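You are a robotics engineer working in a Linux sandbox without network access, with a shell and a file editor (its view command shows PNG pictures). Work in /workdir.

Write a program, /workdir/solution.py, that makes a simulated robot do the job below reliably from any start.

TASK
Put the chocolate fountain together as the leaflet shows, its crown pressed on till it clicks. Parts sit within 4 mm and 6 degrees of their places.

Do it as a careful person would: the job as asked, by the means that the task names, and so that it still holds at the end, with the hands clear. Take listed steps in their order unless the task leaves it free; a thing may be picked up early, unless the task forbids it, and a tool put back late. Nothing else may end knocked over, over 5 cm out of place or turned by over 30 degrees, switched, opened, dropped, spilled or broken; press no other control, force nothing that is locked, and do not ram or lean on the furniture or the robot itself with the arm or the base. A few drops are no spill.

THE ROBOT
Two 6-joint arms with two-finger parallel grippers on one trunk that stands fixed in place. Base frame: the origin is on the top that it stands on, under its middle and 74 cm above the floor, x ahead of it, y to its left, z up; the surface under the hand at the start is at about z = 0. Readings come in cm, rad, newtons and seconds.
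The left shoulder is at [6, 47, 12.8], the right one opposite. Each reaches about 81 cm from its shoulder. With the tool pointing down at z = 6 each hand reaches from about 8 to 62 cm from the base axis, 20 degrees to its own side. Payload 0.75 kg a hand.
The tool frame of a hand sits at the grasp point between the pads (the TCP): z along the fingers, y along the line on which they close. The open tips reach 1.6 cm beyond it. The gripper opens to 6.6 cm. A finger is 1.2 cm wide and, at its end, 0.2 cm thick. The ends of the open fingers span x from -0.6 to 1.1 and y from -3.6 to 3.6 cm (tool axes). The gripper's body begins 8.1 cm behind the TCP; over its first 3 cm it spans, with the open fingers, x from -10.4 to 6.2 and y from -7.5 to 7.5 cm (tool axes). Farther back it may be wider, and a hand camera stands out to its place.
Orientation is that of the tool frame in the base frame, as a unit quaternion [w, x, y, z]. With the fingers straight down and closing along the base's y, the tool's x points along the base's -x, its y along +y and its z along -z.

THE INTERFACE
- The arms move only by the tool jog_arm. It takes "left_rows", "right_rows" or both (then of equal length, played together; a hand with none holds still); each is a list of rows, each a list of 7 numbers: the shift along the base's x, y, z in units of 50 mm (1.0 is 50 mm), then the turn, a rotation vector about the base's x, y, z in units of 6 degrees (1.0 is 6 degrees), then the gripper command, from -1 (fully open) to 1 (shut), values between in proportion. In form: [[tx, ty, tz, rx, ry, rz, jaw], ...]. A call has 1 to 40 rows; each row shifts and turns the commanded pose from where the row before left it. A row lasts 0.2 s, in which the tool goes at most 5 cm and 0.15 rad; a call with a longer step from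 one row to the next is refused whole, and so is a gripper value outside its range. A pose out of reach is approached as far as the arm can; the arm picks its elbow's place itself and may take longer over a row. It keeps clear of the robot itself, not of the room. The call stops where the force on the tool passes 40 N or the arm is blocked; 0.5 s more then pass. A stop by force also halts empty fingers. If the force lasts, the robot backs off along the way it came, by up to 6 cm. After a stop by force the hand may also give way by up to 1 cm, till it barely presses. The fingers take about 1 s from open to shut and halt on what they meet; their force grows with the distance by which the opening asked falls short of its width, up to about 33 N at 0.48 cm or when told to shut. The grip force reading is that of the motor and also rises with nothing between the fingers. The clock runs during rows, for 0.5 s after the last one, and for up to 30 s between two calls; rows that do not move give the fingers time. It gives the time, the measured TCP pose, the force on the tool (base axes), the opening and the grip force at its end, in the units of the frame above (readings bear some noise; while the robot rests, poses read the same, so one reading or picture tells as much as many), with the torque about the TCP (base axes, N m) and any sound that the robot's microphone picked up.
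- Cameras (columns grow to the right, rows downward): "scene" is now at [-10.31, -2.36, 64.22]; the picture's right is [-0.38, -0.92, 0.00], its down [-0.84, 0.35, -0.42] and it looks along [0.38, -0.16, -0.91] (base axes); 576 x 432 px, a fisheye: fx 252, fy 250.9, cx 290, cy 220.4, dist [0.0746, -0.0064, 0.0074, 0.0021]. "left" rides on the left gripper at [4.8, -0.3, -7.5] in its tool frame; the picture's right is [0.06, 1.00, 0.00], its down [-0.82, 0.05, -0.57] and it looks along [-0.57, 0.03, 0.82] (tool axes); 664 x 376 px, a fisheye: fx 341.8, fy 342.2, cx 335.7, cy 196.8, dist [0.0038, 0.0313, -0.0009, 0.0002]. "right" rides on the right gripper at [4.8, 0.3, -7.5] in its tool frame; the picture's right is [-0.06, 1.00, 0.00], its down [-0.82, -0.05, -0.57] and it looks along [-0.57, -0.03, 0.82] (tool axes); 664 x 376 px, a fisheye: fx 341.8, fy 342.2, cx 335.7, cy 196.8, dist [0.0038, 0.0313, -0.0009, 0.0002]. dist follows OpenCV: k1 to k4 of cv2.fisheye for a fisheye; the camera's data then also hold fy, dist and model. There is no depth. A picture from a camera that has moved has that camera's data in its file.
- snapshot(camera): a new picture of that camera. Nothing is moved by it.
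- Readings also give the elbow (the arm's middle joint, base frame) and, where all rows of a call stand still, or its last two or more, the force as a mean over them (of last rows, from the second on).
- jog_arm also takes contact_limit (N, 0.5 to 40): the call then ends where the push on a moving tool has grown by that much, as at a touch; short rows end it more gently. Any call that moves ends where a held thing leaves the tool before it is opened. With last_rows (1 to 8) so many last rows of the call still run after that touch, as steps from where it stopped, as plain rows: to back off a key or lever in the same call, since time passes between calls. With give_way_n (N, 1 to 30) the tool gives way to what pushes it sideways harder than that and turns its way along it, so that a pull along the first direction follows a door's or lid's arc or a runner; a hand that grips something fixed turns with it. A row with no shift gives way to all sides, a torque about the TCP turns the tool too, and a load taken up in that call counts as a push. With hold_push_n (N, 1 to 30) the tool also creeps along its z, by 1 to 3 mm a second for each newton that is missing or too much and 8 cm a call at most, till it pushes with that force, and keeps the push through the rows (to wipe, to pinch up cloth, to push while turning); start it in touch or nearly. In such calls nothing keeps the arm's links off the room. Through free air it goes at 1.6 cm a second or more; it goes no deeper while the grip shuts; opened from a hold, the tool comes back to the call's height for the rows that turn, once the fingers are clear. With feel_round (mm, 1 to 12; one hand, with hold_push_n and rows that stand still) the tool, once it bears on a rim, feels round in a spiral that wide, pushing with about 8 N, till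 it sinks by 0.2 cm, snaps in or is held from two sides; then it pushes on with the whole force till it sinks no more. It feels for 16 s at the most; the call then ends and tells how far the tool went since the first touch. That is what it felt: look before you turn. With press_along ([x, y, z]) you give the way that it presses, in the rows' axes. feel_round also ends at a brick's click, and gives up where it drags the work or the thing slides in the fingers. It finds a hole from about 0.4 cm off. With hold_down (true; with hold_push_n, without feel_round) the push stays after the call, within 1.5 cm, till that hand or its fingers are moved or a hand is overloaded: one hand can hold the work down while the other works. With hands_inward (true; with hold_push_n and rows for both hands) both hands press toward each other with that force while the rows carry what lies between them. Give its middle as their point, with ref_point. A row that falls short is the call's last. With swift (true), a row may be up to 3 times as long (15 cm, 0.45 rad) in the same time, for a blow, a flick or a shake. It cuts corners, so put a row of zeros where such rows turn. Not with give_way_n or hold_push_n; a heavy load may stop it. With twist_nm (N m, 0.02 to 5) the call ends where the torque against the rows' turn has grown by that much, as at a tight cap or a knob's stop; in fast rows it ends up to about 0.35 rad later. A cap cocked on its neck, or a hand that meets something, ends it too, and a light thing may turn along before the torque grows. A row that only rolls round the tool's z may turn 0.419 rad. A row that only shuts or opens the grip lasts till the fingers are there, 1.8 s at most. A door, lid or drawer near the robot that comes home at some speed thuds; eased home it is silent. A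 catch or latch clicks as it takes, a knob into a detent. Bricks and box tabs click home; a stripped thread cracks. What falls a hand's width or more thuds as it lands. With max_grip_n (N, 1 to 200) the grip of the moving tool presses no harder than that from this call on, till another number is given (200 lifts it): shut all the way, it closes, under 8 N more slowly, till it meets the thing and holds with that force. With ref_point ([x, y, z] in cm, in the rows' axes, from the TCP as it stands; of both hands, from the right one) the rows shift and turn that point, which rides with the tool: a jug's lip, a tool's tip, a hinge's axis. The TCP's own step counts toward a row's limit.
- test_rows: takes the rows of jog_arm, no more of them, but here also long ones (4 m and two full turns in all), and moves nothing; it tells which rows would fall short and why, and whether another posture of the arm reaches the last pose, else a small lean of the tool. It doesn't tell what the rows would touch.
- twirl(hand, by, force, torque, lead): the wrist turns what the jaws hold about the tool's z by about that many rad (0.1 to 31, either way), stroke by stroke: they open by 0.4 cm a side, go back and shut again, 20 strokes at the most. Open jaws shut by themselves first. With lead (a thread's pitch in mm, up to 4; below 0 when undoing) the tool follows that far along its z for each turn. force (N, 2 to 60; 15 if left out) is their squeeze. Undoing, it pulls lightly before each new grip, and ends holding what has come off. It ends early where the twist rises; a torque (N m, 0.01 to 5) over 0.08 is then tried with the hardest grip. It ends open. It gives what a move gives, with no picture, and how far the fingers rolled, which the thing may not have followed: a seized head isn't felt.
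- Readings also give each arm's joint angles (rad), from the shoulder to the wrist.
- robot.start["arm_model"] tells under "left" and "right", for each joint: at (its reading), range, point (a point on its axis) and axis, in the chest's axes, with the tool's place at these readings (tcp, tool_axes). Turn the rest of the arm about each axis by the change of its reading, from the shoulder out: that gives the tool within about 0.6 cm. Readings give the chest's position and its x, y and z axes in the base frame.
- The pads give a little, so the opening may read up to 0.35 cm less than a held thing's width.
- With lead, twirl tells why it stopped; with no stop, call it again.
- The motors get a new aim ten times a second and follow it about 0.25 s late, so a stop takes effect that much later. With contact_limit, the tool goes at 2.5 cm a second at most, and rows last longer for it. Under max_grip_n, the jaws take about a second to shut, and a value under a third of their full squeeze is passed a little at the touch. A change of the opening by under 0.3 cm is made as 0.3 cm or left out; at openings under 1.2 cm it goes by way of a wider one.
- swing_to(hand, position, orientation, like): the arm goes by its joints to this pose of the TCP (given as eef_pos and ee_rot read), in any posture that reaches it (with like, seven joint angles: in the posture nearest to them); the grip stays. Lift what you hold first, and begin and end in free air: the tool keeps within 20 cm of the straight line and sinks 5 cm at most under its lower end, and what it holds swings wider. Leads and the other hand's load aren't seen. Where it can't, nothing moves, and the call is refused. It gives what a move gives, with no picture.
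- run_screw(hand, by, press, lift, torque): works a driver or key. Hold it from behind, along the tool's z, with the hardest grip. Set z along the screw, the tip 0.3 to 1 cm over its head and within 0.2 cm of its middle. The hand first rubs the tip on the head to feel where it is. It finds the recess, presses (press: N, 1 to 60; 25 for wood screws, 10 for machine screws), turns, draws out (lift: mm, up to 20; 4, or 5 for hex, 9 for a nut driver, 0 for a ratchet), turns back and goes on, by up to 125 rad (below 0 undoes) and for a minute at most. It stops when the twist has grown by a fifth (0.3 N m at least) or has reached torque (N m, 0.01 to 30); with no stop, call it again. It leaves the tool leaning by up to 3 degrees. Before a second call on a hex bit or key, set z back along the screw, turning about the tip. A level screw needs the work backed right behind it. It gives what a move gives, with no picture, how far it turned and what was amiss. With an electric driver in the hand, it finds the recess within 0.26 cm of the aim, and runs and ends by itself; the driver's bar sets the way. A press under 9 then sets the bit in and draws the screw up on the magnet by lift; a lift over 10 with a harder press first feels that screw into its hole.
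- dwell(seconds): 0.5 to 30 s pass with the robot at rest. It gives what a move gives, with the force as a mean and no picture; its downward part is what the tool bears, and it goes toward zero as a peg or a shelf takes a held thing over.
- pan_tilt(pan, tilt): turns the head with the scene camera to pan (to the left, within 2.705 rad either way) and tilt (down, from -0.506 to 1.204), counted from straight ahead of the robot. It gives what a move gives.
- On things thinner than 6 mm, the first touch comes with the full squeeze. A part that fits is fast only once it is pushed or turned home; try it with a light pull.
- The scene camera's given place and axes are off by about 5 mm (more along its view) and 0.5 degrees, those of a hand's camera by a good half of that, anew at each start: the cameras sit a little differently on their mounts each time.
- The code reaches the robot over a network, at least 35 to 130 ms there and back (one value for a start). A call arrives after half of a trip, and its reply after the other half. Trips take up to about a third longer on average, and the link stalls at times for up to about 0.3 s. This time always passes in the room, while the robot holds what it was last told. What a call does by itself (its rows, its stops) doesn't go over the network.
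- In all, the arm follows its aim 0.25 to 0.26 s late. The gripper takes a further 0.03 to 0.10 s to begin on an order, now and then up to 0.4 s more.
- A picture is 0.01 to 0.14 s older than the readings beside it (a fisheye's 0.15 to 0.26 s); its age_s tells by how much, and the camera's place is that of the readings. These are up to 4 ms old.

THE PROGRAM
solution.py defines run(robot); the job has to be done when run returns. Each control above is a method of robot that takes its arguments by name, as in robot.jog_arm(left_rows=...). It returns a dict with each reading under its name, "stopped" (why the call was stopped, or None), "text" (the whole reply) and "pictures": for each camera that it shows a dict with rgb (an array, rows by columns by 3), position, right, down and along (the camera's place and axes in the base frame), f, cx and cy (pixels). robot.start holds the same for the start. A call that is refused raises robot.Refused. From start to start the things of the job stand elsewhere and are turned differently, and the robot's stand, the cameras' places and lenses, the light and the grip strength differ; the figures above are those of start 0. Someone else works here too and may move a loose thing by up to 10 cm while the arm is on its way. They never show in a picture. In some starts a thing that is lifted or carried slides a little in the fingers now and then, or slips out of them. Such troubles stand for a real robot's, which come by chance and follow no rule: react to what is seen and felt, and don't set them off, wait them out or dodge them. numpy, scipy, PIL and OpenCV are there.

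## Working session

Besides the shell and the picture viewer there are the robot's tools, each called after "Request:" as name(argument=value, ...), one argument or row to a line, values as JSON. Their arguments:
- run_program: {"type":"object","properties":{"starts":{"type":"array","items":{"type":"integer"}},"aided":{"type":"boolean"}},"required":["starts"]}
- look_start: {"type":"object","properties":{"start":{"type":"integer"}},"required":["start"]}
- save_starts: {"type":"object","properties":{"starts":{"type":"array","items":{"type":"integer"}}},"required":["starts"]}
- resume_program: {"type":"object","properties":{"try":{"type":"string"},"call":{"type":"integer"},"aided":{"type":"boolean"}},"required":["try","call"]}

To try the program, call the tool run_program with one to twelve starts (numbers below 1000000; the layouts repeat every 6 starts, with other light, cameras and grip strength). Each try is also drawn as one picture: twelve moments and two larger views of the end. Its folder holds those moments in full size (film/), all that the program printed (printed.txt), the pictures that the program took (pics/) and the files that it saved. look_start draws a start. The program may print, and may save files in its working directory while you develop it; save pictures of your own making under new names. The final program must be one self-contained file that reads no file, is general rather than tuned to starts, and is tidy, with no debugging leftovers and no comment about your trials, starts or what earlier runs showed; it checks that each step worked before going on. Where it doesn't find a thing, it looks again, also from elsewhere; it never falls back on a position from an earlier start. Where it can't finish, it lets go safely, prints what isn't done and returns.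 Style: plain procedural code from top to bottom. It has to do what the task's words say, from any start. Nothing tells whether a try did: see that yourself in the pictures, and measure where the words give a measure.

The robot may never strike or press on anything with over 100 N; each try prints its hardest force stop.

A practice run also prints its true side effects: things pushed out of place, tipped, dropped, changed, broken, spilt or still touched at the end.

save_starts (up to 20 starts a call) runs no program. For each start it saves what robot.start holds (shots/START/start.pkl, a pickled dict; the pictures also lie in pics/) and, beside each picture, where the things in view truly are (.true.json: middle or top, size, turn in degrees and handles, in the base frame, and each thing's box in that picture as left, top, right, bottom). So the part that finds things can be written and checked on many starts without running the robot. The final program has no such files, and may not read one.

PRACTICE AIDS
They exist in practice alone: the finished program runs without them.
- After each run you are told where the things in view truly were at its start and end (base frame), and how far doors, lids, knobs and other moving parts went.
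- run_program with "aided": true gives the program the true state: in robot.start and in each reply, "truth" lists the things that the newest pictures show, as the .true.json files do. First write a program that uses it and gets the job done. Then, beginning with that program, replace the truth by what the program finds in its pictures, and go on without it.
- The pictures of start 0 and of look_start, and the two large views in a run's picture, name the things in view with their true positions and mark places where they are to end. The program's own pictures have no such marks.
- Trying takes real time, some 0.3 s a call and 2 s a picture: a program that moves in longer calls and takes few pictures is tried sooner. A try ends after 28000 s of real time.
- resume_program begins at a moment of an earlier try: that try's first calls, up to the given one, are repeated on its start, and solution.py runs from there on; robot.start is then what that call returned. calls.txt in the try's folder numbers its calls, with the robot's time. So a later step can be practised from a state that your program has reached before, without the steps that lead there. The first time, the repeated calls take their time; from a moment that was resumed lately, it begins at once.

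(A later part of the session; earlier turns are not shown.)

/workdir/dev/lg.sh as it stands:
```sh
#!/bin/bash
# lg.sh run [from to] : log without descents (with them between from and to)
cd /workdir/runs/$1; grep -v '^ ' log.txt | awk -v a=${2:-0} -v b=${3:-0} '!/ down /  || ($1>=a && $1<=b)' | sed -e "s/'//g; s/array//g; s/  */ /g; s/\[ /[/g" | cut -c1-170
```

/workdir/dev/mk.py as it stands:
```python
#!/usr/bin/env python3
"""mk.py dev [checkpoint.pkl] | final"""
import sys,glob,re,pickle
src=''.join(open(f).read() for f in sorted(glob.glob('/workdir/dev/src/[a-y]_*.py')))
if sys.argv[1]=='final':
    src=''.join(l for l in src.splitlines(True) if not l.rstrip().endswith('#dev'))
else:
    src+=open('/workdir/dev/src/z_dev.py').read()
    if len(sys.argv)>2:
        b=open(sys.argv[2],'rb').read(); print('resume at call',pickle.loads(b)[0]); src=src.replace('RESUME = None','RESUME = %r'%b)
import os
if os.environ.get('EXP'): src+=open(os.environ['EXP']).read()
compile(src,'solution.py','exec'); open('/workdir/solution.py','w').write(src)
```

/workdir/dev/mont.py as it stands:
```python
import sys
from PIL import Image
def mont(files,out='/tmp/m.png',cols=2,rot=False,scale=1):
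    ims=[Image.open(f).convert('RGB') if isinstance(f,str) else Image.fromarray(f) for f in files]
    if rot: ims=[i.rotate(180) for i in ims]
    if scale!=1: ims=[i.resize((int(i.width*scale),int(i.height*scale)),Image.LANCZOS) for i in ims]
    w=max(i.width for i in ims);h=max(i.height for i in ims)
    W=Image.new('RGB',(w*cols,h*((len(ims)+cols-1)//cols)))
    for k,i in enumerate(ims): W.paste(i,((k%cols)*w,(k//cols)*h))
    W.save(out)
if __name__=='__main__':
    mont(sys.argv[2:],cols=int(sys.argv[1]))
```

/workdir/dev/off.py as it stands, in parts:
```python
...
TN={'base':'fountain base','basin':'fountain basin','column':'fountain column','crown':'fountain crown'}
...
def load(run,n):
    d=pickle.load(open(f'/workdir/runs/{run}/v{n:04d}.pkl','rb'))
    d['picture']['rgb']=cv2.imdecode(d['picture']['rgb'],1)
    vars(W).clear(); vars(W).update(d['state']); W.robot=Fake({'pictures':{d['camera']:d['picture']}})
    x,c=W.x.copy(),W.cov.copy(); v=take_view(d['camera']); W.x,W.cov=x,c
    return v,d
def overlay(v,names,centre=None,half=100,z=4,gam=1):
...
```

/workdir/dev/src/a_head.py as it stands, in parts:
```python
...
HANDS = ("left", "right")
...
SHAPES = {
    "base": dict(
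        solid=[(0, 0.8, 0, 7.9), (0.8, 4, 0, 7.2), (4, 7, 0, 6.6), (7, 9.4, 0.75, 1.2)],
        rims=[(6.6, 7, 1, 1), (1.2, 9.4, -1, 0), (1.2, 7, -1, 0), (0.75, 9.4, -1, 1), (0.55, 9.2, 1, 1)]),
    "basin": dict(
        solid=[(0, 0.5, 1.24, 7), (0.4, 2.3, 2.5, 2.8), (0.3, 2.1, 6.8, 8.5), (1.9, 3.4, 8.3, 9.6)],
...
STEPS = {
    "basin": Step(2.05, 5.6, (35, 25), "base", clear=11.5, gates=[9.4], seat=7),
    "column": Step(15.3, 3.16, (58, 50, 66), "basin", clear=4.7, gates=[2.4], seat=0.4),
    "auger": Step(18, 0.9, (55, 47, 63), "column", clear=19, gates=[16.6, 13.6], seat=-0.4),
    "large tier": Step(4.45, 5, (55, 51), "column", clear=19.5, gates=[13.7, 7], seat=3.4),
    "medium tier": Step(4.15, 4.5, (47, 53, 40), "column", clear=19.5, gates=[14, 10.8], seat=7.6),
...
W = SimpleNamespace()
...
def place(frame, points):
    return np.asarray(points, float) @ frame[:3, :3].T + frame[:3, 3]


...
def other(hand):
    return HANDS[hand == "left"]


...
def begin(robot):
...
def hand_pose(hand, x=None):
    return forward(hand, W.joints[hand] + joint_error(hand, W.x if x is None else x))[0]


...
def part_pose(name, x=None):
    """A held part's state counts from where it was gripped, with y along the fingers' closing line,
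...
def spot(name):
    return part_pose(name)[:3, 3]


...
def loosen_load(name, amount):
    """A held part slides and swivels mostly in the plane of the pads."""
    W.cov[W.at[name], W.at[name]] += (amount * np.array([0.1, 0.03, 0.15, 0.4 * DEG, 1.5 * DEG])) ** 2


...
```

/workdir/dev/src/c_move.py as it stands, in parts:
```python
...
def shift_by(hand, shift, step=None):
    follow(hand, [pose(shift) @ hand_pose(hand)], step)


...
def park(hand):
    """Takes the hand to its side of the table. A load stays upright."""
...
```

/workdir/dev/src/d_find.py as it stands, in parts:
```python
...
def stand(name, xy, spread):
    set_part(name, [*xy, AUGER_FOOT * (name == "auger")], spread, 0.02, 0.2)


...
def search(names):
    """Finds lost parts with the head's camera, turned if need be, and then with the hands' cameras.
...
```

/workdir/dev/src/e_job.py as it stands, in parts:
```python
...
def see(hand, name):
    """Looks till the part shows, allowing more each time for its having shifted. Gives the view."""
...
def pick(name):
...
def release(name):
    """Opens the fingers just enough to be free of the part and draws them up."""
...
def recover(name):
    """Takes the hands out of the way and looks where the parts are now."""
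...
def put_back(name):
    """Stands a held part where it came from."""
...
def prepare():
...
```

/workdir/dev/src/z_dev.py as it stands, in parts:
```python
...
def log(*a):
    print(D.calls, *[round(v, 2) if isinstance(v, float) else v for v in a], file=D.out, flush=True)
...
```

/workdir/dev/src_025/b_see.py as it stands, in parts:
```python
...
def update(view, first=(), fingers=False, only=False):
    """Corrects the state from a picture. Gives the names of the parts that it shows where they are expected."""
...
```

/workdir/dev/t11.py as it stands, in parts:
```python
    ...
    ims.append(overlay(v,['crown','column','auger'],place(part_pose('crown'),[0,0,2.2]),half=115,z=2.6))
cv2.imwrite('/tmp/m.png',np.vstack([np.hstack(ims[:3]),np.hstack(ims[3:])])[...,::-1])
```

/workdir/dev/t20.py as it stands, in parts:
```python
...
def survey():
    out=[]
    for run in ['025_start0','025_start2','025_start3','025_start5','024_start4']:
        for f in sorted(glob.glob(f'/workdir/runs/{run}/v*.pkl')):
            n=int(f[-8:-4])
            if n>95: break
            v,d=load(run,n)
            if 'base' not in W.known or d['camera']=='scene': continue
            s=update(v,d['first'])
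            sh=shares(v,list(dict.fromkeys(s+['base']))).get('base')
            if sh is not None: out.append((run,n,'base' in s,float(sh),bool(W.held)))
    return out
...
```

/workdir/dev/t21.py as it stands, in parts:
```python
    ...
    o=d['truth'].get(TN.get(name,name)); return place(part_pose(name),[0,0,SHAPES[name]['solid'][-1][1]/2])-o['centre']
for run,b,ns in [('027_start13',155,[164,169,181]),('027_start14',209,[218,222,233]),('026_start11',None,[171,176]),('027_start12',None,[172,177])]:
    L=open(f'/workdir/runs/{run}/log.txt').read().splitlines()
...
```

```bash
cd /workdir/dev; ./lg.sh 029_start8 | grep -v -E 'look scene|found|test_rows'
```

```text
48 go left [7.52 25.42 9.41] heading 136 lean 35 room 2.6 slack 0.04 keys 4 top 23 way room 3.1 margin 1.2 failed 5
50 look left [basin] basin d=[-0.33 -0.37 0.01] tilt 0.2/0 
55 look left [] basin d=[4.37 0.73 0.01] tilt 0.2/0 MISSING [basin]
56 look left [] basin d=[4.37 0.73 0.01] tilt 0.2/0 MISSING [basin]
57 look left [] basin d=[4.37 0.73 0.01] tilt 0.2/0 MISSING [basin]
57 TROUBLE the basin is not where it should be
60 go left [24. 50. 33.] heading 180 lean 0 room 20.8 slack 0.22 keys 4 top 33 way room 3.4 margin 1.2 failed 0
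68 go left [2.99 24.78 9.4 ] heading 176 lean 35 room 2.9 slack 0.07 keys 2 top 33 way room 1.3 margin 1.2 failed 2
70 look left [basin] basin d=[-0.25 -0.33 0. ] tilt 0.1/0 
75 look left [basin] basin d=[-0.25 -0.33 0. ] tilt 0.0/0 
79 gripped 5.52 12.6 (([0.08, -0.09, -0.03]), ([-0. , 0.01, -0. ]))
81 look left [basin] basin d=[-0.29 -0.38 0.03] tilt 1.5/1 base d=[-0.39 -0.3 0.02] tilt 0.0/0 
82 up 90.7 5.52 13.0 [-0.1, -1.7, -6.0]
84 look left [basin] basin d=[-0.28 -0.38 -0.01] tilt 0.4/0 base d=[-0.39 -0.3 0.02] tilt 0.0/0 
84 state 93.0 [-0. -0.1 -0.02 0.03 -0.09] 5.52
85 up 95.6 5.52 12.9 [0.0, -0.5, -5.7]
87 look left [basin] basin d=[-0.23 -0.4 0.05] tilt 0.5/1 base d=[-0.39 -0.3 0.02] tilt 0.0/0 
87 state 97.9 [-0. -0.1 -0.02 0.03 -0.14] 5.52
88 up 100.5 5.52 12.5 [-1.2, -0.7, -4.6]
90 look left [basin] basin d=[-0.32 -0.4 0.01] tilt 0.3/0 base d=[-0.39 -0.3 0.02] tilt 0.0/0 
90 state 102.8 [-0. -0.1 -0.02 0.02 -0.15] 5.52
91 go left [2.88 24.81 7.45] heading 200 lean 35 room 3.0 slack 0.11 keys 2 top 7 way room 4.2 margin 1.2 failed 0
104 go left [2.93 24.92 9.4 ] heading 208 lean 35 room 2.9 slack 0.12 keys 2 top 9 way room 4.6 margin 1.2 failed 0
106 look left [basin] basin d=[-0.25 -0.29 0. ] tilt 0.1/0 
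112 look left [basin] basin d=[-0.23 -0.3 0. ] tilt 0.1/0 
119 gripped 5.44 9.4 (([0.02, -0.03, 0.14]), ([-0.01, 0. , 0.01]))
121 look left [basin] basin d=[-0.31 -0.31 -0.07] tilt 0.4/1 base d=[-0.4 -0.3 0.01] tilt 0.0/0 
122 up 135.9 5.44 9.8 [-0.4, -0.1, -4.6]
124 look left [basin] basin d=[-0.25 -0.34 -0.07] tilt 1.2/1 base d=[-0.4 -0.3 0.01] tilt 0.0/0 
124 state 138.1 [0.02 -0.07 -0.12 0.73 -0.02] 5.44
125 up 140.8 5.44 9.5 [0.4, -0.5, -5.6]
127 look left [basin] basin d=[-0.32 -0.38 -0.05] tilt 0.9/0 base d=[-0.4 -0.3 0.01] tilt 0.0/0 
127 state 143.0 [0.02 -0.07 -0.12 0.72 -0.07] 5.44
128 up 145.7 5.44 9.6 [0.5, 0.5, -6.0]
130 look left [basin] basin d=[-0.32 -0.27 -0.09] tilt 1.2/0 base d=[-0.4 -0.3 0.01] tilt 0.0/0 
130 state 147.9 [0.03 -0.07 -0.12 0.72 -0.06] 5.44
131 go left [2.92 24.96 7.39] heading 200 lean 35 room 3.0 slack 0.12 keys 2 top 7 way room 4.2 margin 1.2 failed 0
```

```bash
cd /workdir/dev; python3 - <<'E'
exec(open('off.py').read())
ims=[]
for run,n in [('027_start14',56),('027_start14',90),('025_start2',58),('028_start14',147),('028_start14',165),('029_start8',121)]:
    v,d=load(run,n); update(v,['basin'])
    im=overlay(v,['fingers','basin'],[332,190],180,1.6,0.7)
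    cv2.putText(im,f'{run} {n}',(3,14),0,0.5,(255,255,0),1); ims.append(im)
    T=np.linalg.inv(hand_pose('left'))@part_pose('basin'); print(run,n,place(T,[0,0,2.3]),T[:3,2], W.x[W.at['left']]*[57,57,57,1,1,1])
cv2.imwrite('/tmp/m.png',np.vstack([np.hstack(ims[:3]),np.hstack(ims[3:])])[...,::-1])
E
```

```text
027_start14 56 [0.46 0.01 0.22] [ 0.42  0.01 -0.91] [-0.21 -0.12  0.35  0.03  0.2  -0.07]
027_start14 90 [0.3  0.01 0.22] [ 0.41 -0.   -0.91] [-0.21 -0.12  0.35  0.03  0.2  -0.07]
025_start2 58 [0.29 0.   0.28] [ 0.42 -0.01 -0.91] [-0.29  0.34  0.3  -0.02 -0.06 -0.2 ]
028_start14 147 [ 0.17 -0.02  0.23] [ 0.73  0.   -0.68] [-0.2  -0.13  0.35  0.03  0.2  -0.06]
028_start14 165 [0.15 0.02 0.92] [ 0.87  0.01 -0.49] [-0.2  -0.13  0.35  0.03  0.2  -0.07]
029_start8 121 [0.43 0.03 0.38] [ 0.57  0.02 -0.82] [-0.05 -0.09  0.08 -0.03  0.05  0.73]
```

View /tmp/m.png

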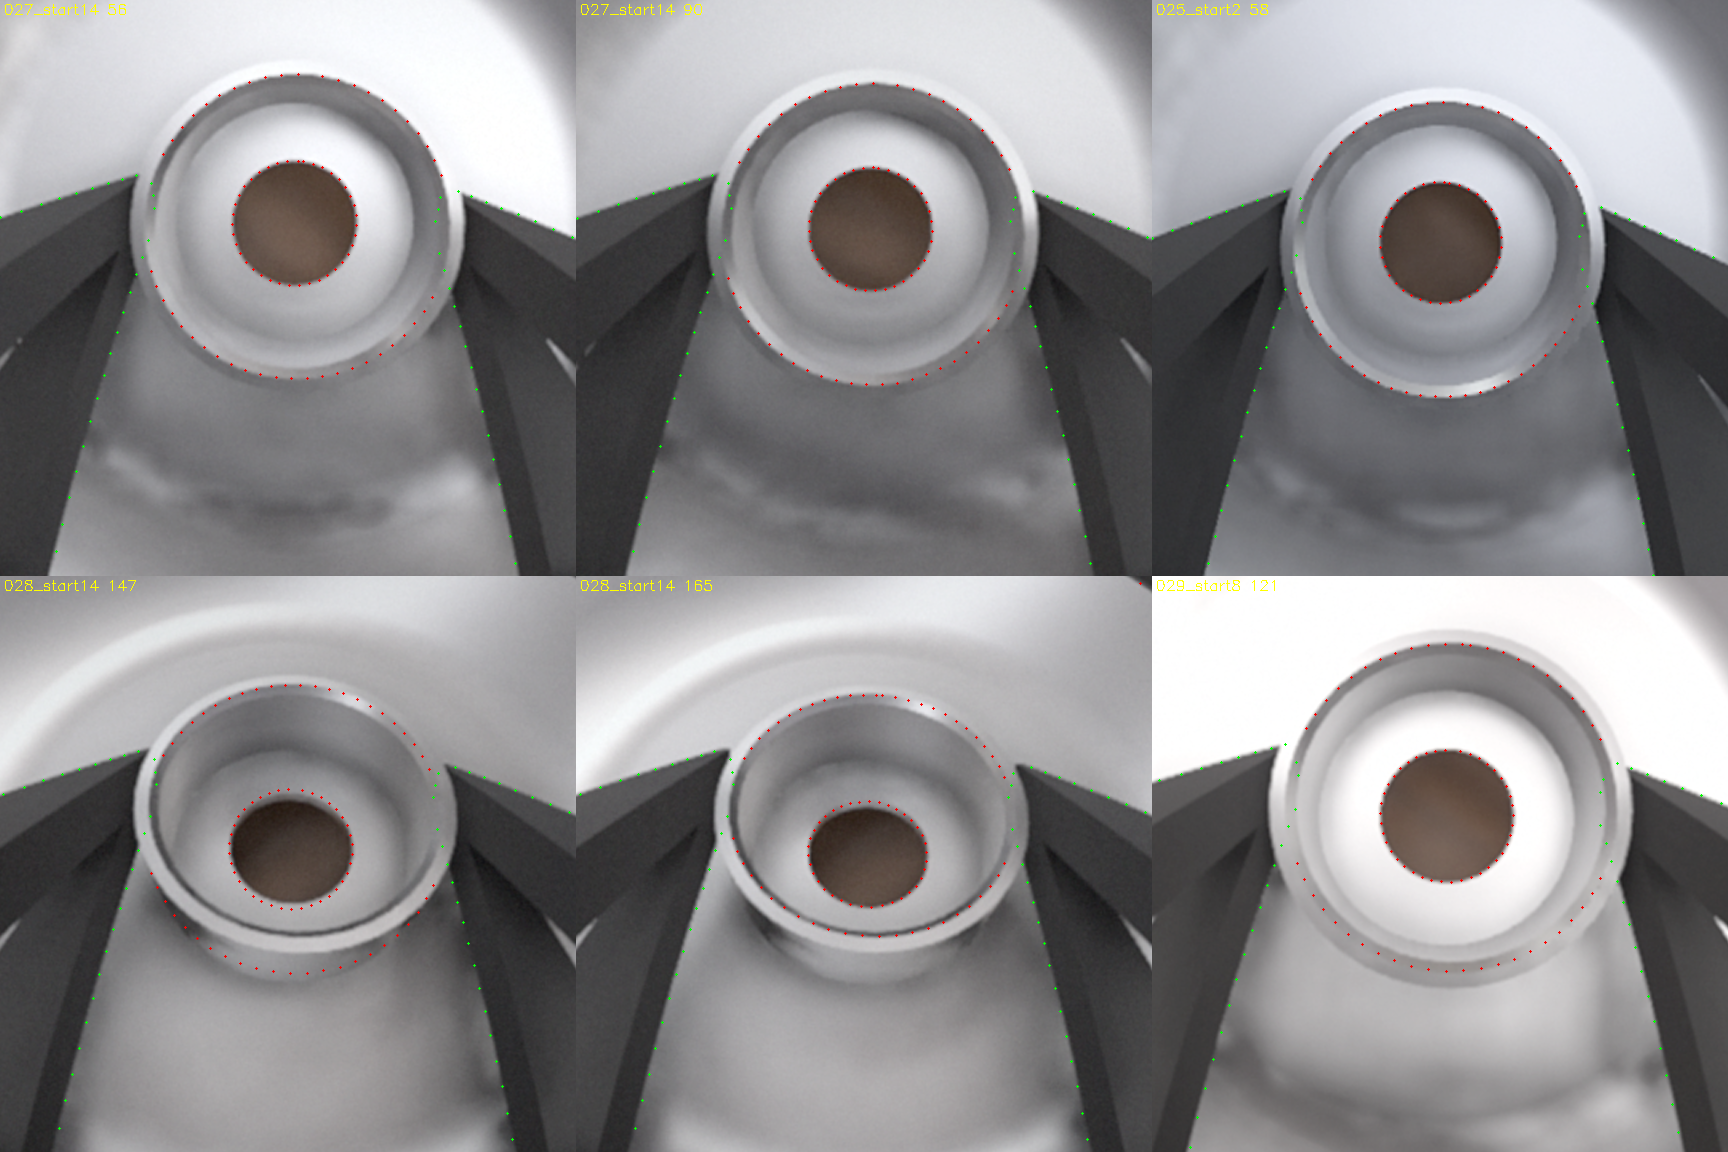

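```bash
cd /workdir/dev; cat > exp3.py <<'E'

def _run(robot):
    begin(robot); prepare()
    STEPS['basin'] = STEPS['basin']._replace(leans=(35,))
    for name in ['column'] * 3 + ['basin'] * 3 + ['large tier'] * 2 + ['crown'] * 2:
        try:
            W.hand = hand = HANDS[int(spot(name)[1] < 0)]; park(other(hand))
            W.tried = []; pick(name)
            log('state0', name, W.read['t'], W.x[W.at[name]] * [1, 1, 1, 57, 57], W.read[hand + '_opening'])
            for k in range(3):
                shift_by(hand, [0, 0, 16])
                shift_by(hand, [0, 0, -16]); loosen_load(name, 2); see(hand, name)
                log('state', name, W.read['t'], W.x[W.at[name]] * [1, 1, 1, 57, 57], W.read[hand + '_opening'])
            put_back(name)
        except Trouble as t:
            log('TROUBLE', name, t); last = spot(name); release(name); stand(name, last[:2], 2); W.known.remove(name)
            try: recover(name)
            except Trouble as t: log('LOST', t); return
E
EXP=exp3.py ./mk.py dev /workdir/runs/027_start14/check_basin.pkl
```

```text
resume at call 36
```

Request:
resume_program(
  try="027_start14",
  call=36,
  aided=true,
)

```text
start 14: the program ran to its end; ended at 388 s after 306 calls; force stops 0; side effects: none; picture: runs/030_start14/film.png
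truly, at the start (base frame, cm): fountain base middle [14.9, 3.6, 4.7], turned -94.0 degrees; fountain basin middle [7.4, 26.1, 1.7], turned -74.0 degrees; fountain column middle [25.2, 20.0, 8.3], turned -78.0 degrees; auger middle [25.0, 29.9, 9.8], turned -94.0 degrees; large tier middle [19.0, -31.3, 2.3], turned -92.0 degrees; medium tier middle [-0.4, -15.1, 2.1], turned -84.0 degrees; small tier middle [1.3, -28.4, 1.9], turned -108.0 degrees; fountain crown middle [13.3, -14.9, 1.4], turned -110.0 degrees; leaflet middle [44.0, -19.6, 13.3], turned -97.0 degrees; auger holder middle [25.0, 29.9, 1.4], turned -94.0 degrees
truly, at the end (base frame, cm): fountain base middle [14.9, 3.6, 4.7], turned -94.0 degrees; fountain basin middle [7.0, 26.9, 1.7], turned -52.0 degrees; fountain column middle [25.7, 20.2, 8.3], turned -27.0 degrees; auger middle [25.0, 29.9, 9.8], turned -94.0 degrees; large tier middle [18.7, -31.3, 2.3], turned 153.0 degrees; medium tier middle [-0.4, -15.1, 2.1], turned -84.0 degrees; small tier middle [1.3, -28.4, 1.9], turned -108.0 degrees; fountain crown middle [13.3, -14.9, 1.4], turned -110.0 degrees; auger holder middle [25.0, 29.9, 1.4], turned -94.0 degrees
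```

```bash
cd /workdir/dev; ./lg.sh 030_start14 | grep -E 'state|TROUBLE|LOST|gripped| at |Error'
```

```text
49 gripped 3.13 20.8 (([0.08, -0.05, 0.17]), ([0.01, 0. , -0. ]))
51 state0 column 61.8 [0.04 -0.08 -0.17 0.06 -0.62] 3.13
52 !! jog_arm None [left hand out of reach, approached as far as the arm can: row 5 (row 5: joint 5 at its end (1 is at the shoulder); short by 1.0 cm and 0.0 rad)]
54 state column 66.5 [-0.03 -0.06 -0.01 -0.71 0.23] 3.14
57 state column 71.7 [-0.05 -0.06 0.18 -0.98 0.99] 3.14
60 state column 76.8 [-0.07 -0.05 0.27 -1.27 1.69] 3.14
87 gripped 3.14 21.0 (([-0.01, -0.01, 0.15]), ([0.01, -0. , -0. ]))
89 state0 column 105.3 [0.04 -0.02 -0.12 0.07 -0.36] 3.14
90 !! jog_arm None [left hand out of reach, approached as far as the arm can: row 5 (row 5: joint 5 at its end (1 is at the shoulder); short by 1.3 cm and 0.0 rad)]
92 state column 109.9 [-0.01 -0.02 0.29 -0.61 0.31] 3.14
95 state column 115.1 [-0.02 -0.01 0.37 -0.69 0.62] 3.12
98 state column 120.2 [-0.03 -0.01 0.46 -0.99 1.23] 3.12
123 gripped 3.12 21.6 (([-0.05, 0.07, 0.13]), ([0.01, 0.01, -0.01]))
125 state0 column 146.6 [0.04 0.08 -0.11 -0.16 0.12] 3.12
126 !! jog_arm None [left hand out of reach, approached as far as the arm can: row 5 (row 5: joint 5 at its end (1 is at the shoulder); short by 1.2 cm and 0.0 rad)]
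128 state column 151.2 [-0.01 0.09 0.3 -0.62 0.53] 3.13
131 state column 156.3 [-0.03 0.09 0.46 -0.55 1.07] 3.12
134 state column 161.5 [-0.03 0.1 0.52 -0.89 1.79] 3.12
162 gripped 5.44 21.0 (([0.13, -0.04, 0.03]), ([0. , 0.01, -0.01]))
164 state0 basin 192.0 [-0.01 -0.09 -0.03 -0.08 0.07] 5.44
167 state basin 196.9 [-0. -0.09 -0.04 -0.09 -0.03] 5.44
170 state basin 201.9 [-0. -0.09 -0.04 -0.1 0. ] 5.44
173 state basin 206.8 [-0.03 -0.09 -0.99 0.26 -2.88] 5.42
200 gripped 5.53 20.8 (([0.08, -0.02, 0.02]), ([0.01, 0.01, -0.01]))
202 state0 basin 232.2 [-0.02 -0.06 -0.03 0.2 0.09] 5.53
205 state basin 237.2 [-0.02 -0.06 -0.04 0.19 -0.08] 5.53
208 state basin 242.3 [-0.01 -0.06 -0.04 0.18 -0.02] 5.53
211 state basin 247.3 [-0.01 -0.06 -0.04 0.17 -0.03] 5.53
240 gripped 5.44 20.7 (([0.07, -0.05, 0.18]), ([-0., -0., -0.]))
242 state0 basin 273.2 [-0.07 -0.1 -0.01 0.05 0.16] 5.44
243 at [7.69, 26.49, 16.81] [24.96, -49.36, 33.71] 0.0 6.6 t 275.5
243 TROUBLE basin the left arm was stopped: stopped in row 6 (left hand): the held thing left the tool; the commanded pose is now the measured one
266 gripped 4.94 20.5 (([0.02, 0.01, 0.05]), ([-0. , 0.01, -0.01]))
268 state0 large tier 298.8 [-0.03 0.01 0.01 0.07 -0.11] 4.94
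269 !! jog_arm None [right hand out of reach, approached as far as the arm can: row 6 (row 6: joint 5 at its end (1 is at the shoulder); short by 0.4 cm and 0.0 rad)]
271 state large tier 303.3 [-0.03 0.01 0.01 -0.03 -0.12] 4.94
274 state large tier 308.2 [-0.03 0.01 0.01 -0.02 -0.04] 4.94
277 state large tier 313.1 [-0.03 0.01 0.01 0.02 -0.11] 4.94
307 gripped 4.86 20.3 (([0.01, -0.05, -0.07]), ([-0.01, 0. , -0. ]))
309 state0 large tier 347.2 [-0.03 -0.02 -0.02 0.07 -0.06] 4.86
312 state large tier 352.2 [-0.03 -0.01 -0.02 0.19 -0.15] 4.86
315 state large tier 357.1 [-0.03 -0.01 -0.02 0.16 -0.14] 4.86
318 state large tier 362.1 [-0.03 -0.01 -0.02 0.21 -0.18] 4.86
332 TROUBLE crown the right hand finds no clear way
338 TROUBLE crown the right hand finds no clear way
```

```bash
cd /workdir/dev; cat > exp4.py <<'E'

def _run(robot):
    begin(robot); prepare()
    for name, height in [('crown', 19), ('small tier', 13), ('medium tier', 9), ('large tier', 5), ('basin', 12)]:
        try:
            W.hand = hand = HANDS[int(spot(name)[1] < 0)]; park(other(hand))
            W.tried = []; pick(name)
            shift_by(hand, [0, 0, height - spot(name)[2]])
            log('state', name, spot(name))
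            last = spot(name); release(name); stand(name, last[:2], 2); W.known.remove(name); recover(name)
        except Trouble as t:
            log('TROUBLE', name, t)
E
EXP=exp4.py ./mk.py dev /workdir/runs/027_start15/check_basin.pkl;  ./lg.sh 030_start14 | tail -22; ./lg.sh 027_start10 | grep -B8 -A12 'no clear way'
```

```text
resume at call 36
307 gripped 4.86 20.3 (([0.01, -0.05, -0.07]), ([-0.01, 0. , -0. ]))
309 look right [large, small, crown] large d=[-0.69 -0.39 -0.05] tilt 1.3/1 base d=[-0.51 -0.32 -0.01] tilt 0.2/0 
309 state0 large tier 347.2 [-0.03 -0.02 -0.02 0.07 -0.06] 4.86
312 look right [large, small, crown] large d=[-0.73 -0.33 0.05] tilt 0.4/0 base d=[-0.51 -0.32 -0.01] tilt 0.2/0 
312 state large tier 352.2 [-0.03 -0.01 -0.02 0.19 -0.15] 4.86
315 look right [large, small, crown] large d=[-0.72 -0.41 -0.02] tilt 0.7/0 base d=[-0.51 -0.32 -0.01] tilt 0.2/0 
315 state large tier 357.1 [-0.03 -0.01 -0.02 0.16 -0.14] 4.86
318 look right [large, small, crown] large d=[-0.7 -0.38 0.01] tilt 0.7/0 base d=[-0.52 -0.32 -0.01] tilt 0.2/0 
318 state large tier 362.1 [-0.03 -0.01 -0.02 0.21 -0.18] 4.86
319 go right [18.68 -32.2 9.68] heading 120 lean 55 room 3.0 slack 0.35 keys 2 top 10 way room 4.0 margin 1.2 failed 0
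326 !! jog_arm None ["right hand out of reach, approached as far as the arm can: row 1 (row 1: the arm would meet the robots body; short by 0.6 cm and 0.0 rad)"]
328 !! jog_arm None ["right hand out of reach, approached as far as the arm can: row 1 (row 1: the arm would meet the robots body; short by 0.3 cm and 0.0 rad)"]
332 TROUBLE crown the right hand finds no clear way
335 go right [24. -50. 33.] heading 180 lean 0 room 18.0 slack 0.24 keys 2 top 33 way room 8.4 margin 1.2 failed 0
338 look scene [base, basin, colum, large, mediu, small] 
338 look scene [crown] crown d=[-0.64 -0.31 -0.05] tilt 0.0/0 
338 found crown [12.66 -15.21 -0. ] score 0.93
338 TROUBLE crown the right hand finds no clear way
342 look scene [base, basin, colum, large, mediu, small] 
342 look scene [crown] crown d=[-0.65 -0.31 -0.05] tilt 0.0/0 
342 found crown [12.65 -15.21 -0. ] score 0.93
342 end t=388 wall 481 cpu 23 {test_rows: (37, 15), jog_arm: (74, 183), snapshot: (48, 99), jog_arm1: (144, 149), pan_tilt: (3, 2)}
82 !! test_rows None [left hand would fall short: row 3, 4, 5 (row 3: joint 6 at its end (1 is at the shoulder); short by 2.3 cm and 0.262 rad; another posture of the arm
84 go left [28.81 16.82 22.49] heading 184 lean 50 room 2.9 slack 0.03 keys 4 top 22 way room 3.3 margin 1.2 failed 1
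86 look left [colum, basin, small, crown] colum d=[0.09 0.18 0.02] tilt 0.3/0 
93 look left [colum, basin, crown] colum d=[0.09 0.21 0.02] tilt 0.3/0 
97 gripped 3.11 32.8 (([0.02, -0.04, 0.11]), ([-0., -0., 0.]))
99 look left [colum, basin, crown] colum d=[0.14 0.17 0.02] tilt 1.7/2 base d=[0.1 0.11 -0.05] tilt 0.1/0 
100 go right [23.09 -2.54 18.1 ] heading 130 lean 85 room 2.7 slack 0.51 keys 2 top 34 way room 2.7 margin 1.2 failed 0
102 look right [basin] basin d=[0.07 0.09 -0.04] tilt 0.2/0 
102 TROUBLE the left hand finds no clear way
103 go left [24. 40. 25.] heading 220 lean 52 room 9.6 slack 0.04 keys 2 top 25 way room 1.9 margin 1.2 failed 2
105 go right [24. -50. 33.] heading 180 lean 0 room 18.9 slack 0.18 keys 2 top 33 way room 2.4 margin 1.2 failed 0
108 look scene [basin, large, mediu, small, crown] 
109 go right [23.02 -2.52 18.13] heading 130 lean 85 room 2.7 slack 0.51 keys 2 top 33 way room 2.7 margin 1.2 failed 0
111 look right [basin, auger] basin d=[0.22 0.11 -0.05] tilt 0.2/0 
113 go left [18.46 3.43 28.55] heading 240 lean 50 room 4.5 slack 0.31 keys 2 top 29 way room 2.0 margin 1.2 failed 0
119 look right [basin, auger] basin d=[0.25 0.17 -0.07] tilt 0.2/0 
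119 look righto [colum] colum d=[0.25 0.16 -0.02] tilt 0.4/0 base d=[0.25 0.2 -0.03] tilt 0.1/0 
120 look left [colum, basin, large, mediu, crown] colum d=[0.28 0.18 0. ] tilt 0.4/0 base d=[0.2 0.17 -0.04] tilt 0.1/0 
123 look right [basin, auger] basin d=[0.21 0.12 -0.1 ] tilt 0.2/0 
123 look righto [colum] colum d=[0.2 0.16 -0.05] tilt 0.0/0 base d=[0.21 0.17 -0.06] tilt 0.1/0 
124 look left [colum, basin, large, mediu, crown] colum d=[0.25 0.18 -0.06] tilt 0.2/0 base d=[0.18 0.16 -0.07] tilt 0.1/0 
```

Request:
resume_program(
  try="027_start15",
  call=36,
  aided=true,
)

```text
start 15: the program ran to its end; ended at 106 s after 49 calls; force stops 0; side effects: none; picture: runs/031_start15/film.png
truly, at the start (base frame, cm): fountain base middle [16.2, 1.2, 4.7], turned -104.0 degrees; fountain basin middle [3.6, 23.4, 1.7], turned -95.0 degrees; fountain column middle [19.7, 20.5, 8.3], turned -56.0 degrees; auger middle [30.4, 17.7, 9.8], turned -80.0 degrees; large tier middle [18.8, -28.3, 2.3], turned -93.0 degrees; medium tier middle [1.7, -16.5, 2.1], turned -99.0 degrees; small tier middle [1.9, -30.2, 1.9], turned -82.0 degrees; fountain crown middle [12.4, -14.5, 1.4], turned -90.0 degrees; leaflet middle [47.6, -19.3, 13.3], turned -105.0 degrees; auger holder middle [30.4, 17.7, 1.4], turned -80.0 degrees
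truly, at the end (base frame, cm): fountain base middle [16.2, 1.2, 4.7], turned -104.0 degrees; fountain basin middle [3.5, 24.0, 1.7], turned -95.0 degrees; fountain column middle [19.7, 20.5, 8.3], turned -56.0 degrees; auger middle [30.4, 17.7, 9.8], turned -80.0 degrees; large tier middle [19.2, -28.2, 2.3], turned -93.0 degrees; medium tier middle [1.7, -16.5, 2.1], turned -99.0 degrees; small tier middle [1.9, -30.2, 1.9], turned -82.0 degrees; fountain crown middle [12.4, -14.5, 1.4], turned -90.0 degrees; taper candle middle [19.9, -84.0, 7.0], turned -90.0 degrees; taper candle middle [14.1, -84.0, 7.0], turned -90.0 degrees
```

```bash
cd /workdir/dev; ./lg.sh 031_start15 | grep -E 'state|TROUBLE|LOST|gripped| at |Error|heard|found'
```

```text
38 TROUBLE crown the right hand finds no clear way
38 TROUBLE small tier the right hand finds no clear way
38 TROUBLE medium tier the right hand finds no clear way
53 gripped 4.91 21.6 (([-0.13, -0. , 0.08]), ([0., -0., 0.]))
56 state large tier [18.89 -28.31 4.98]
62 found large tier [19.74 -28.02 -0. ] score 1.00
76 gripped 5.43 21.8 (([0.05, -0.09, 0.26]), ([-0., 0., -0.]))
79 state basin [3.85 23.95 11.82]
80 !! jog_arm None [heard: thud]
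85 found basin [3.89 23.98 0. ] score 0.88
```

```bash
cd /workdir/dev; sed -i "s/for name, height in .*/for name, height in [('large tier', 18.5), ('basin', 15.5)]:/" exp4.py; EXP=exp4.py ./mk.py dev /workdir/runs/027_start15/check_basin.pkl
```

```text
resume at call 36
```

Request:
resume_program(
  try="027_start15",
  call=36,
  aided=true,
)

```text
start 15: the program ran to its end; ended at 105 s after 48 calls; force stops 0; side effects: ft large was dropped, not set down; ft basin was dropped, not set down; picture: runs/032_start15/film.png
truly, at the start (base frame, cm): fountain base middle [16.2, 1.2, 4.7], turned -104.0 degrees; fountain basin middle [3.6, 23.4, 1.7], turned -95.0 degrees; fountain column middle [19.7, 20.5, 8.3], turned -56.0 degrees; auger middle [30.4, 17.7, 9.8], turned -80.0 degrees; large tier middle [18.8, -28.3, 2.3], turned -93.0 degrees; medium tier middle [1.7, -16.5, 2.1], turned -99.0 degrees; small tier middle [1.9, -30.2, 1.9], turned -82.0 degrees; fountain crown middle [12.4, -14.5, 1.4], turned -90.0 degrees; leaflet middle [47.6, -19.3, 13.3], turned -105.0 degrees; auger holder middle [30.4, 17.7, 1.4], turned -80.0 degrees
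truly, at the end (base frame, cm): fountain base middle [16.2, 1.2, 4.7], turned -104.0 degrees; fountain basin middle [3.5, 23.8, 1.7], turned -96.0 degrees; fountain column middle [19.7, 20.5, 8.3], turned -56.0 degrees; auger middle [30.4, 17.7, 9.8], turned -80.0 degrees; large tier middle [17.2, -27.7, 2.3], turned -75.0 degrees; medium tier middle [1.7, -16.5, 2.1], turned -99.0 degrees; small tier middle [1.9, -30.2, 1.9], turned -82.0 degrees; fountain crown middle [12.4, -14.5, 1.4], turned -90.0 degrees; taper candle middle [19.9, -84.0, 7.0], turned -90.0 degrees; taper candle middle [14.1, -84.0, 7.0], turned -90.0 degrees
```

```bash
cd /workdir/dev; ./lg.sh 032_start15 | grep -E 'state|TROUBLE|LOST|gripped| at |Error|heard|found'
```

```text
53 gripped 4.91 21.8 (([-0. , 0.04, 0.09]), ([-0., -0., 0.]))
56 state large tier [18.75 -28.4 18.26]
57 !! jog_arm None [heard: thud]
62 found large tier [17.7 -27.63 -0. ] score 1.00
75 gripped 5.43 21.9 (([0.08, -0.04, 0.06]), ([-0.01, 0.01, -0. ]))
78 state basin [3.79 23.82 15.45]
79 !! jog_arm None [heard: thud]
84 found basin [3.87 23.83 0. ] score 0.90
```

```bash
cd /workdir/dev; python3 - <<'E'
exec(open('off.py').read())
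import os
for run in sorted(os.listdir('/workdir/runs')):
    if not '024'<run<'028': continue
    L=open(f'/workdir/runs/{run}/log.txt').read().splitlines()
    for i,l in enumerate(L):
        if ' go ' in l: g=l
        if ' gripped ' in l and ' look ' in L[i+1]:
            n=int(L[i+1].split()[0]); v,d=load(run,n); name=list(W.held)[0]
            if name not in ('small tier','crown'): continue
            update(v,[name]); T=np.linalg.inv(hand_pose('right'))@part_pose(name)
            print(run,n,name[:5],re.search('heading.*lean \d+',g).group(0),l.split()[2:4],re.search(r'\[.*?\]',l).group(0),'state',W.x[W.at[name]]*[1,1,1,57,57],'top in tool',place(T,[0,0,SHAPES[name]['solid'][-1][1]]))
E
./lg.sh 027_start10 372 410 | awk '$1>=372 && $1<=412'
```

```text
024_start4 405 small heading 216 lean 45 ['3.87', '31.7'] [-0.09,  0.02, -0.01] state [-0.04  0.08 -0.01 -0.01 -0.26] top in tool [ 0.35 -0.01  0.52]
024_start4 444 crown heading 152 lean 35 ['5.1', '31.6'] [ 0.04, -0.  ,  0.02] state [-0.    0.02 -0.03  0.4   0.14] top in tool [0.56 0.   0.1 ]
025_start2 342 small heading 184 lean 45 ['3.89', '32.6'] [0.04, 0.01, 0.28] state [ 0.    0.01 -0.01  0.21 -0.04] top in tool [ 0.53 -0.01  0.28]
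025_start2 394 crown heading 152 lean 35 ['5.07', '32.9'] [-0.06, -0.08,  0.11] state [-0.01 -0.08 -0.02 -0.1  -0.31] top in tool [ 0.65 -0.01  0.04]
026_start11 369 small heading 176 lean 45 ['3.84', '32.8'] [0.06, 0.01, 0.  ] state [-0.01  0.02  0.03  0.47 -0.31] top in tool [0.34 0.   0.42]
026_start11 423 crown heading 112 lean 35 ['5.12', '33.0'] [ 0.03,  0.02, -0.07] state [ 0.01  0.04 -0.02  0.25 -0.61] top in tool [ 0.55 -0.    0.18]
026_start6 459 small heading 208 lean 45 ['3.82', '32.5'] [0.07, 0.03, 0.01] state [-0.01  0.01  0.1  -0.44  3.09] top in tool [ 0.38 -0.02  0.36]
026_start6 522 crown heading 112 lean 35 ['5.11', '33.0'] [0.05, 0.07, 0.19] state [ 0.03  0.1   0.02 -0.11 -0.3 ] top in tool [ 0.77 -0.02 -0.02]
026_start7 356 small heading 216 lean 45 ['3.86', '32.9'] [0.07, 0.07, 0.15] state [-0.03  0.03  0.04 -0.33 -0.28] top in tool [ 0.4  -0.01  0.27]
026_start7 420 crown heading 136 lean 35 ['5.07', '32.7'] [ 0.01, -0.13, -0.11] state [-0.04 -0.07 -0.06 -0.1  -0.55] top in tool [ 0.38 -0.01  0.17]
026_start7 444 crown heading 120 lean 35 ['5.04', '33.1'] [0.09, 0.07, 0.24] state [ 0.07  0.11 -0.03  0.01 -0.41] top in tool [ 0.79  0.   -0.01]
026_start9 383 small heading 208 lean 45 ['3.89', '32.2'] [0.04, 0.04, 0.13] state [ 0.02  0.03 -0.   -0.04 -0.24] top in tool [ 0.42 -0.01  0.38]
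026_start9 435 crown heading 128 lean 35 ['5.06', '31.9'] [ 0.  , -0.07,  0.09] state [ 0.07 -0.03 -0.    0.01 -0.74] top in tool [ 0.64 -0.01  0.03]
027_start10 433 small heading 224 lean 45 ['3.83', '32.8'] [-0.01,  0.09,  0.09] state [-0.02  0.08  0.02 -0.16  5.11] top in tool [ 0.39 -0.01  0.37]
027_start10 504 crown heading 152 lean 35 ['5.1', '33.7'] [ 0.03, -0.05,  0.03] state [-0.01 -0.02 -0.   -0.02 -0.32] top in tool [0.56 0.   0.06]
027_start12 378 small heading 224 lean 45 ['3.84', '32.8'] [0.06, 0.09, 0.13] state [0.01 0.03 0.09 0.09 7.13] top in tool [ 0.45 -0.    0.28]
027_start12 405 small heading 168 lean 45 ['3.84', '32.4'] [0.09, 0.01, 0.06] state [-0.01  0.05  0.03 -0.22 -0.36] top in tool [ 0.35 -0.02  0.36]
027_start12 479 crown heading 120 lean 35 ['5.08', '33.6'] [ 0.04, -0.09,  0.02] state [ 0.06 -0.    0.03  0.24 -0.26] top in tool [ 0.59 -0.01  0.05]
027_start14 455 small heading 184 lean 45 ['3.91', '20.4'] [0.01, 0.05, 0.06] state [-0.02  0.06 -0.01 -0.14 -0.76] top in tool [ 0.37 -0.01  0.44]
027_start14 512 crown heading 152 lean 35 ['5.08', '21.1'] [-0.03,  0.06,  0.02] state [ 0.03  0.06 -0.02  0.12  0.13] top in tool [ 0.66 -0.01  0.16]
027_start15 361 small heading 208 lean 45 ['3.91', '21.4'] [ 0.02, -0.05,  0.05] state [ 0.02 -0.04 -0.01 -0.29 -0.62] top in tool [ 0.4  -0.01  0.48]
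027_start15 415 crown heading 128 lean 35 ['5.1', '22.1'] [-0.01,  0.14,  0.16] state [-0.    0.1  -0.    0.2  -0.05] top in tool [ 0.77 -0.03  0.05]
027_start8 374 small heading 184 lean 45 ['3.89', '32.7'] [0.12, 0.06, 0.18] state [ 0.02  0.06 -0.03  0.12  0.01] top in tool [ 0.4  -0.01  0.31]
027_start8 422 crown heading 152 lean 35 ['5.05', '32.8'] [-0.03,  0.04,  0.21] state [ 0.04  0.04 -0.01 -0.05 -0.27] top in tool [ 0.79 -0.02 -0.  ]
374 look right [mediu, basin, colum, auger] mediu d=[0.11 0.06 -0.09] tilt 0.1/0 
374 ===== small tier t=392 wall 616
375 !! test_rows None ["right hand would fall short: row 5 (row 5: the arm would meet the robots body; short by 4.2 cm and 0.0 rad; no clear posture reaches the last pose
376 !! test_rows None ["right hand would fall short: row 5 (row 5: the arm would meet the robots body; short by 3.7 cm and 0.0 rad; no clear posture reaches the last pose
378 !! test_rows None ["right hand would fall short: row 9, 10, 11, 12 (row 9: the arm would meet the robots body; short by 4.9 cm and 0.0 rad; no clear posture reaches t
380 !! test_rows None ["right hand would fall short: row 12 (row 12: the arm would meet the robots body; short by 0.5 cm and 0.0 rad; no clear posture reaches the last po
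381 !! test_rows None ["right hand would fall short: row 5 (row 5: the arm would meet the robots body; short by 4.0 cm and 0.0 rad; no clear posture reaches the last pose
382 !! test_rows None ["right hand would fall short: row 5 (row 5: the arm would meet the robots body; short by 4.2 cm and 0.0 rad; no clear posture reaches the last pose
383 !! test_rows None ["right hand would fall short: row 5 (row 5: the arm would meet the robots body; short by 4.0 cm and 0.0 rad; no clear posture reaches the last pose
384 !! test_rows None ["right hand would fall short: row 5 (row 5: the arm would meet the robots body; short by 3.7 cm and 0.0 rad; no clear posture reaches the last pose
385 !! test_rows None [right hand would fall short: row 3, 5 (row 3: joint 5 at its end (1 is at the shoulder); short by 1.2 cm and 0.035 rad; no clear posture reaches th
386 go right [6.57 -31.81 10.88] heading 208 lean 45 room 3.6 slack 0.26 keys 5 top 23 way room 0.8 margin 0 failed 4
388 look right [small, crown] small d=[0.33 0.09 -0.02] tilt 0.1/0 
388 down [-0.2 0.08 -6.42] [-1.26 -2.27 1. ] owed 0.00 F [0.3, 0.2, 2.6]
389 down [-0.07 -0.04 -5.85] [-0.56 -0.77 0.07] owed 0.00 F [0.7, 0.1, 1.3]
390 down [-0.11 -0.07 -5.29] [-0.03 -0.01 0.19] owed 0.00 F [1.5, 0.1, 0.9]
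391 down [-0.06 -0.08 -3.51] [0.35 0.45 0.67] owed 0.01 F [0.8, 0.8, 2.4]
392 down [-0.04 -0.08 -1.72] [0.35 0.5 0.56] owed 0.01 F [0.7, -0.5, 2.1]
393 !! jog_arm None ["right hand out of reach, approached as far as the arm can: row 2 (row 2: the arm would meet the robots body; short by 0.6 cm and 0.0 rad)"]
393 down [-0.02 -0.05 -0.87] [0.53 0.59 0.68] owed 0.27 F [1.8, -0.2, 2.0]
394 !! jog_arm None ["right hand out of reach, approached as far as the arm can: row 1 (row 1: the arm would meet the robots body; short by 0.7 cm and 0.0 rad)"]
394 down [0.01 -0.02 -0.83] [0.73 0.42 0.76] owed 0.93 F [1.0, -0.3, 1.5]
395 down [-0.06 -0.11 -0.59] [0.51 0.75 0.71] owed 0.47 F [1.4, 1.1, 2.3]
396 down [-0.06 -0.18 -0.33] [0.56 0.62 0.71] owed 0.23 F [0.8, 0.8, 1.5]
397 down [0.02 -0.15 -0.21] [0.54 0.52 0.63] owed 0.37 F [-0.6, 0.1, 1.7]
398 down [0.02 -0.15 -0.17] [0.55 0.52 0.63] owed 0.50 F [0.5, 0.1, 2.8]
399 down [0.03 -0.14 -0.17] [0.55 0.52 0.63] owed 0.65 F [0.6, -0.2, 2.0]
400 down [0.02 -0.09 0.07] [0.47 0.63 0.78] owed 0.28 F [0.7, 0.2, 1.6]
401 look right [small] small d=[0.33 0.08 -0.02] tilt 0.1/0 
401 down [0.04 -0.08 -2.73] [0.51 0.53 0.78] owed 0.00 F [0.7, 0.2, 1.6]
402 down [0.05 -0.07 -2.71] [0.57 0.54 0.64] owed 0.00 F [1.8, 0.2, 2.8]
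403 down [0.05 -0.03 -2.64] [0.26 0.19 0.28] owed 0.00 F [0.6, 1.5, 0.8]
404 down [0.04 -0.05 -1.95] [0.4 0.26 0.28] owed 0.05 F [0.4, 1.4, 1.8]
405 down [0.02 -0.1 -1.25] [0.36 0.34 0.49] owed 0.08 F [-0.1, 0.9, 2.0]
406 !! jog_arm None ["right hand out of reach, approached as far as the arm can: row 1 (row 1: the arm would meet the robots body; short by 0.7 cm and 0.0 rad)"]
406 down [0.02 -0.09 -1.24] [0.36 0.34 0.49] owed 0.87 F [0.7, 1.3, 2.2]
407 down [0.03 -0.08 -1.24] [0.36 0.34 0.5 ] owed 1.12 F [0.7, -0.3, 1.7]
408 TROUBLE something is in the way of the fingers at the small tier
411 go right [24. -50. 33.] heading 180 lean 0 room 18.9 slack 0.18 keys 2 top 33 way room 4.0 margin 1.2 failed 0<stdin>:12: SyntaxWarning: invalid escape sequence '\d'
```

```bash
cd /workdir/dev; cat > t22.py <<'E'
exec(open('off.py').read())
import os
def err(d,name):
    o=d['truth'].get(TN.get(name,name)); return place(part_pose(name),[0,0,SHAPES[name]['solid'][-1][1]/2])-o['centre']
for run in sorted(os.listdir('/workdir/runs')):
    if not '024'<run<'028': continue
    L=open(f'/workdir/runs/{run}/log.txt').read().splitlines()
    ns=[int(l.split()[0]) for l in L if 'look righto [auger' in l][:3]
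    out=[]
    for n in ns:
        v,d=load(run,n); update(v,['column'])
        back=np.linalg.inv(hand_pose('left'))
        true=place(back,np.array(d['truth']['auger']['centre'])+err(d,'column'))
        out.append('true y %.2f est top %.2f mid %.2f'%(true[1],place(back@part_pose('auger'),[0,0,18])[1],place(back@part_pose('auger'),[0,0,9.2])[1]))
    print(run,' | '.join(out))
E
python3 t22.py
```

```text
024_start2 
024_start4 
025_start0 
025_start2 
025_start3 
025_start5 
026_start11 
026_start6 
026_start7 
026_start9 
027_start10 
027_start12 
027_start13 
027_start14 
027_start15 
027_start8 
```

```bash
cd /workdir/dev; sed -i "s/'look righto \[auger'/\"look righto ['auger\"/" t22.py; python3 t22.py
```

```text
024_start2 
024_start4 true y 0.06 est top 0.01 mid 0.07 | true y 0.01 est top 0.01 mid 0.09
025_start0 
025_start2 true y -0.00 est top -0.00 mid 0.12 | true y -0.09 est top 0.00 mid 0.15
025_start3 true y -0.15 est top 0.02 mid -0.01 | true y -0.14 est top 0.02 mid -0.01
025_start5 true y -0.16 est top 0.02 mid -0.03 | true y -0.18 est top 0.02 mid -0.02
026_start11 true y -0.12 est top 0.00 mid 0.11 | true y -0.20 est top 0.00 mid 0.12
026_start6 true y 0.12 est top 0.01 mid 0.01 | true y -0.05 est top 0.02 mid 0.03 | true y 0.01 est top 0.02 mid 0.04
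026_start7 true y -0.09 est top 0.00 mid -0.05 | true y -0.15 est top 0.01 mid -0.04
026_start9 true y 0.03 est top 0.00 mid -0.07 | true y -0.02 est top 0.01 mid -0.05
027_start10 true y -0.03 est top 0.01 mid -0.00 | true y -0.02 est top 0.02 mid -0.01 | true y -0.10 est top 0.02 mid -0.01
027_start12 true y 0.12 est top 0.01 mid -0.06 | true y 0.09 est top 0.02 mid -0.03 | true y -0.10 est top 0.02 mid -0.02
027_start13 true y 0.01 est top 0.01 mid 0.05 | true y -0.18 est top 0.02 mid 0.11 | true y -0.15 est top 0.02 mid 0.17
027_start14 true y -0.06 est top 0.02 mid 0.12 | true y -0.12 est top 0.02 mid 0.14 | true y -0.09 est top 0.02 mid 0.16
027_start15 true y -0.14 est top 0.03 mid 0.02 | true y -0.17 est top 0.03 mid 0.01 | true y -0.24 est top 0.03 mid -0.00
027_start8 true y -0.01 est top 0.01 mid 0.05 | true y -0.05 est top 0.01 mid 0.05 | true y -0.09 est top 0.02 mid 0.06
```

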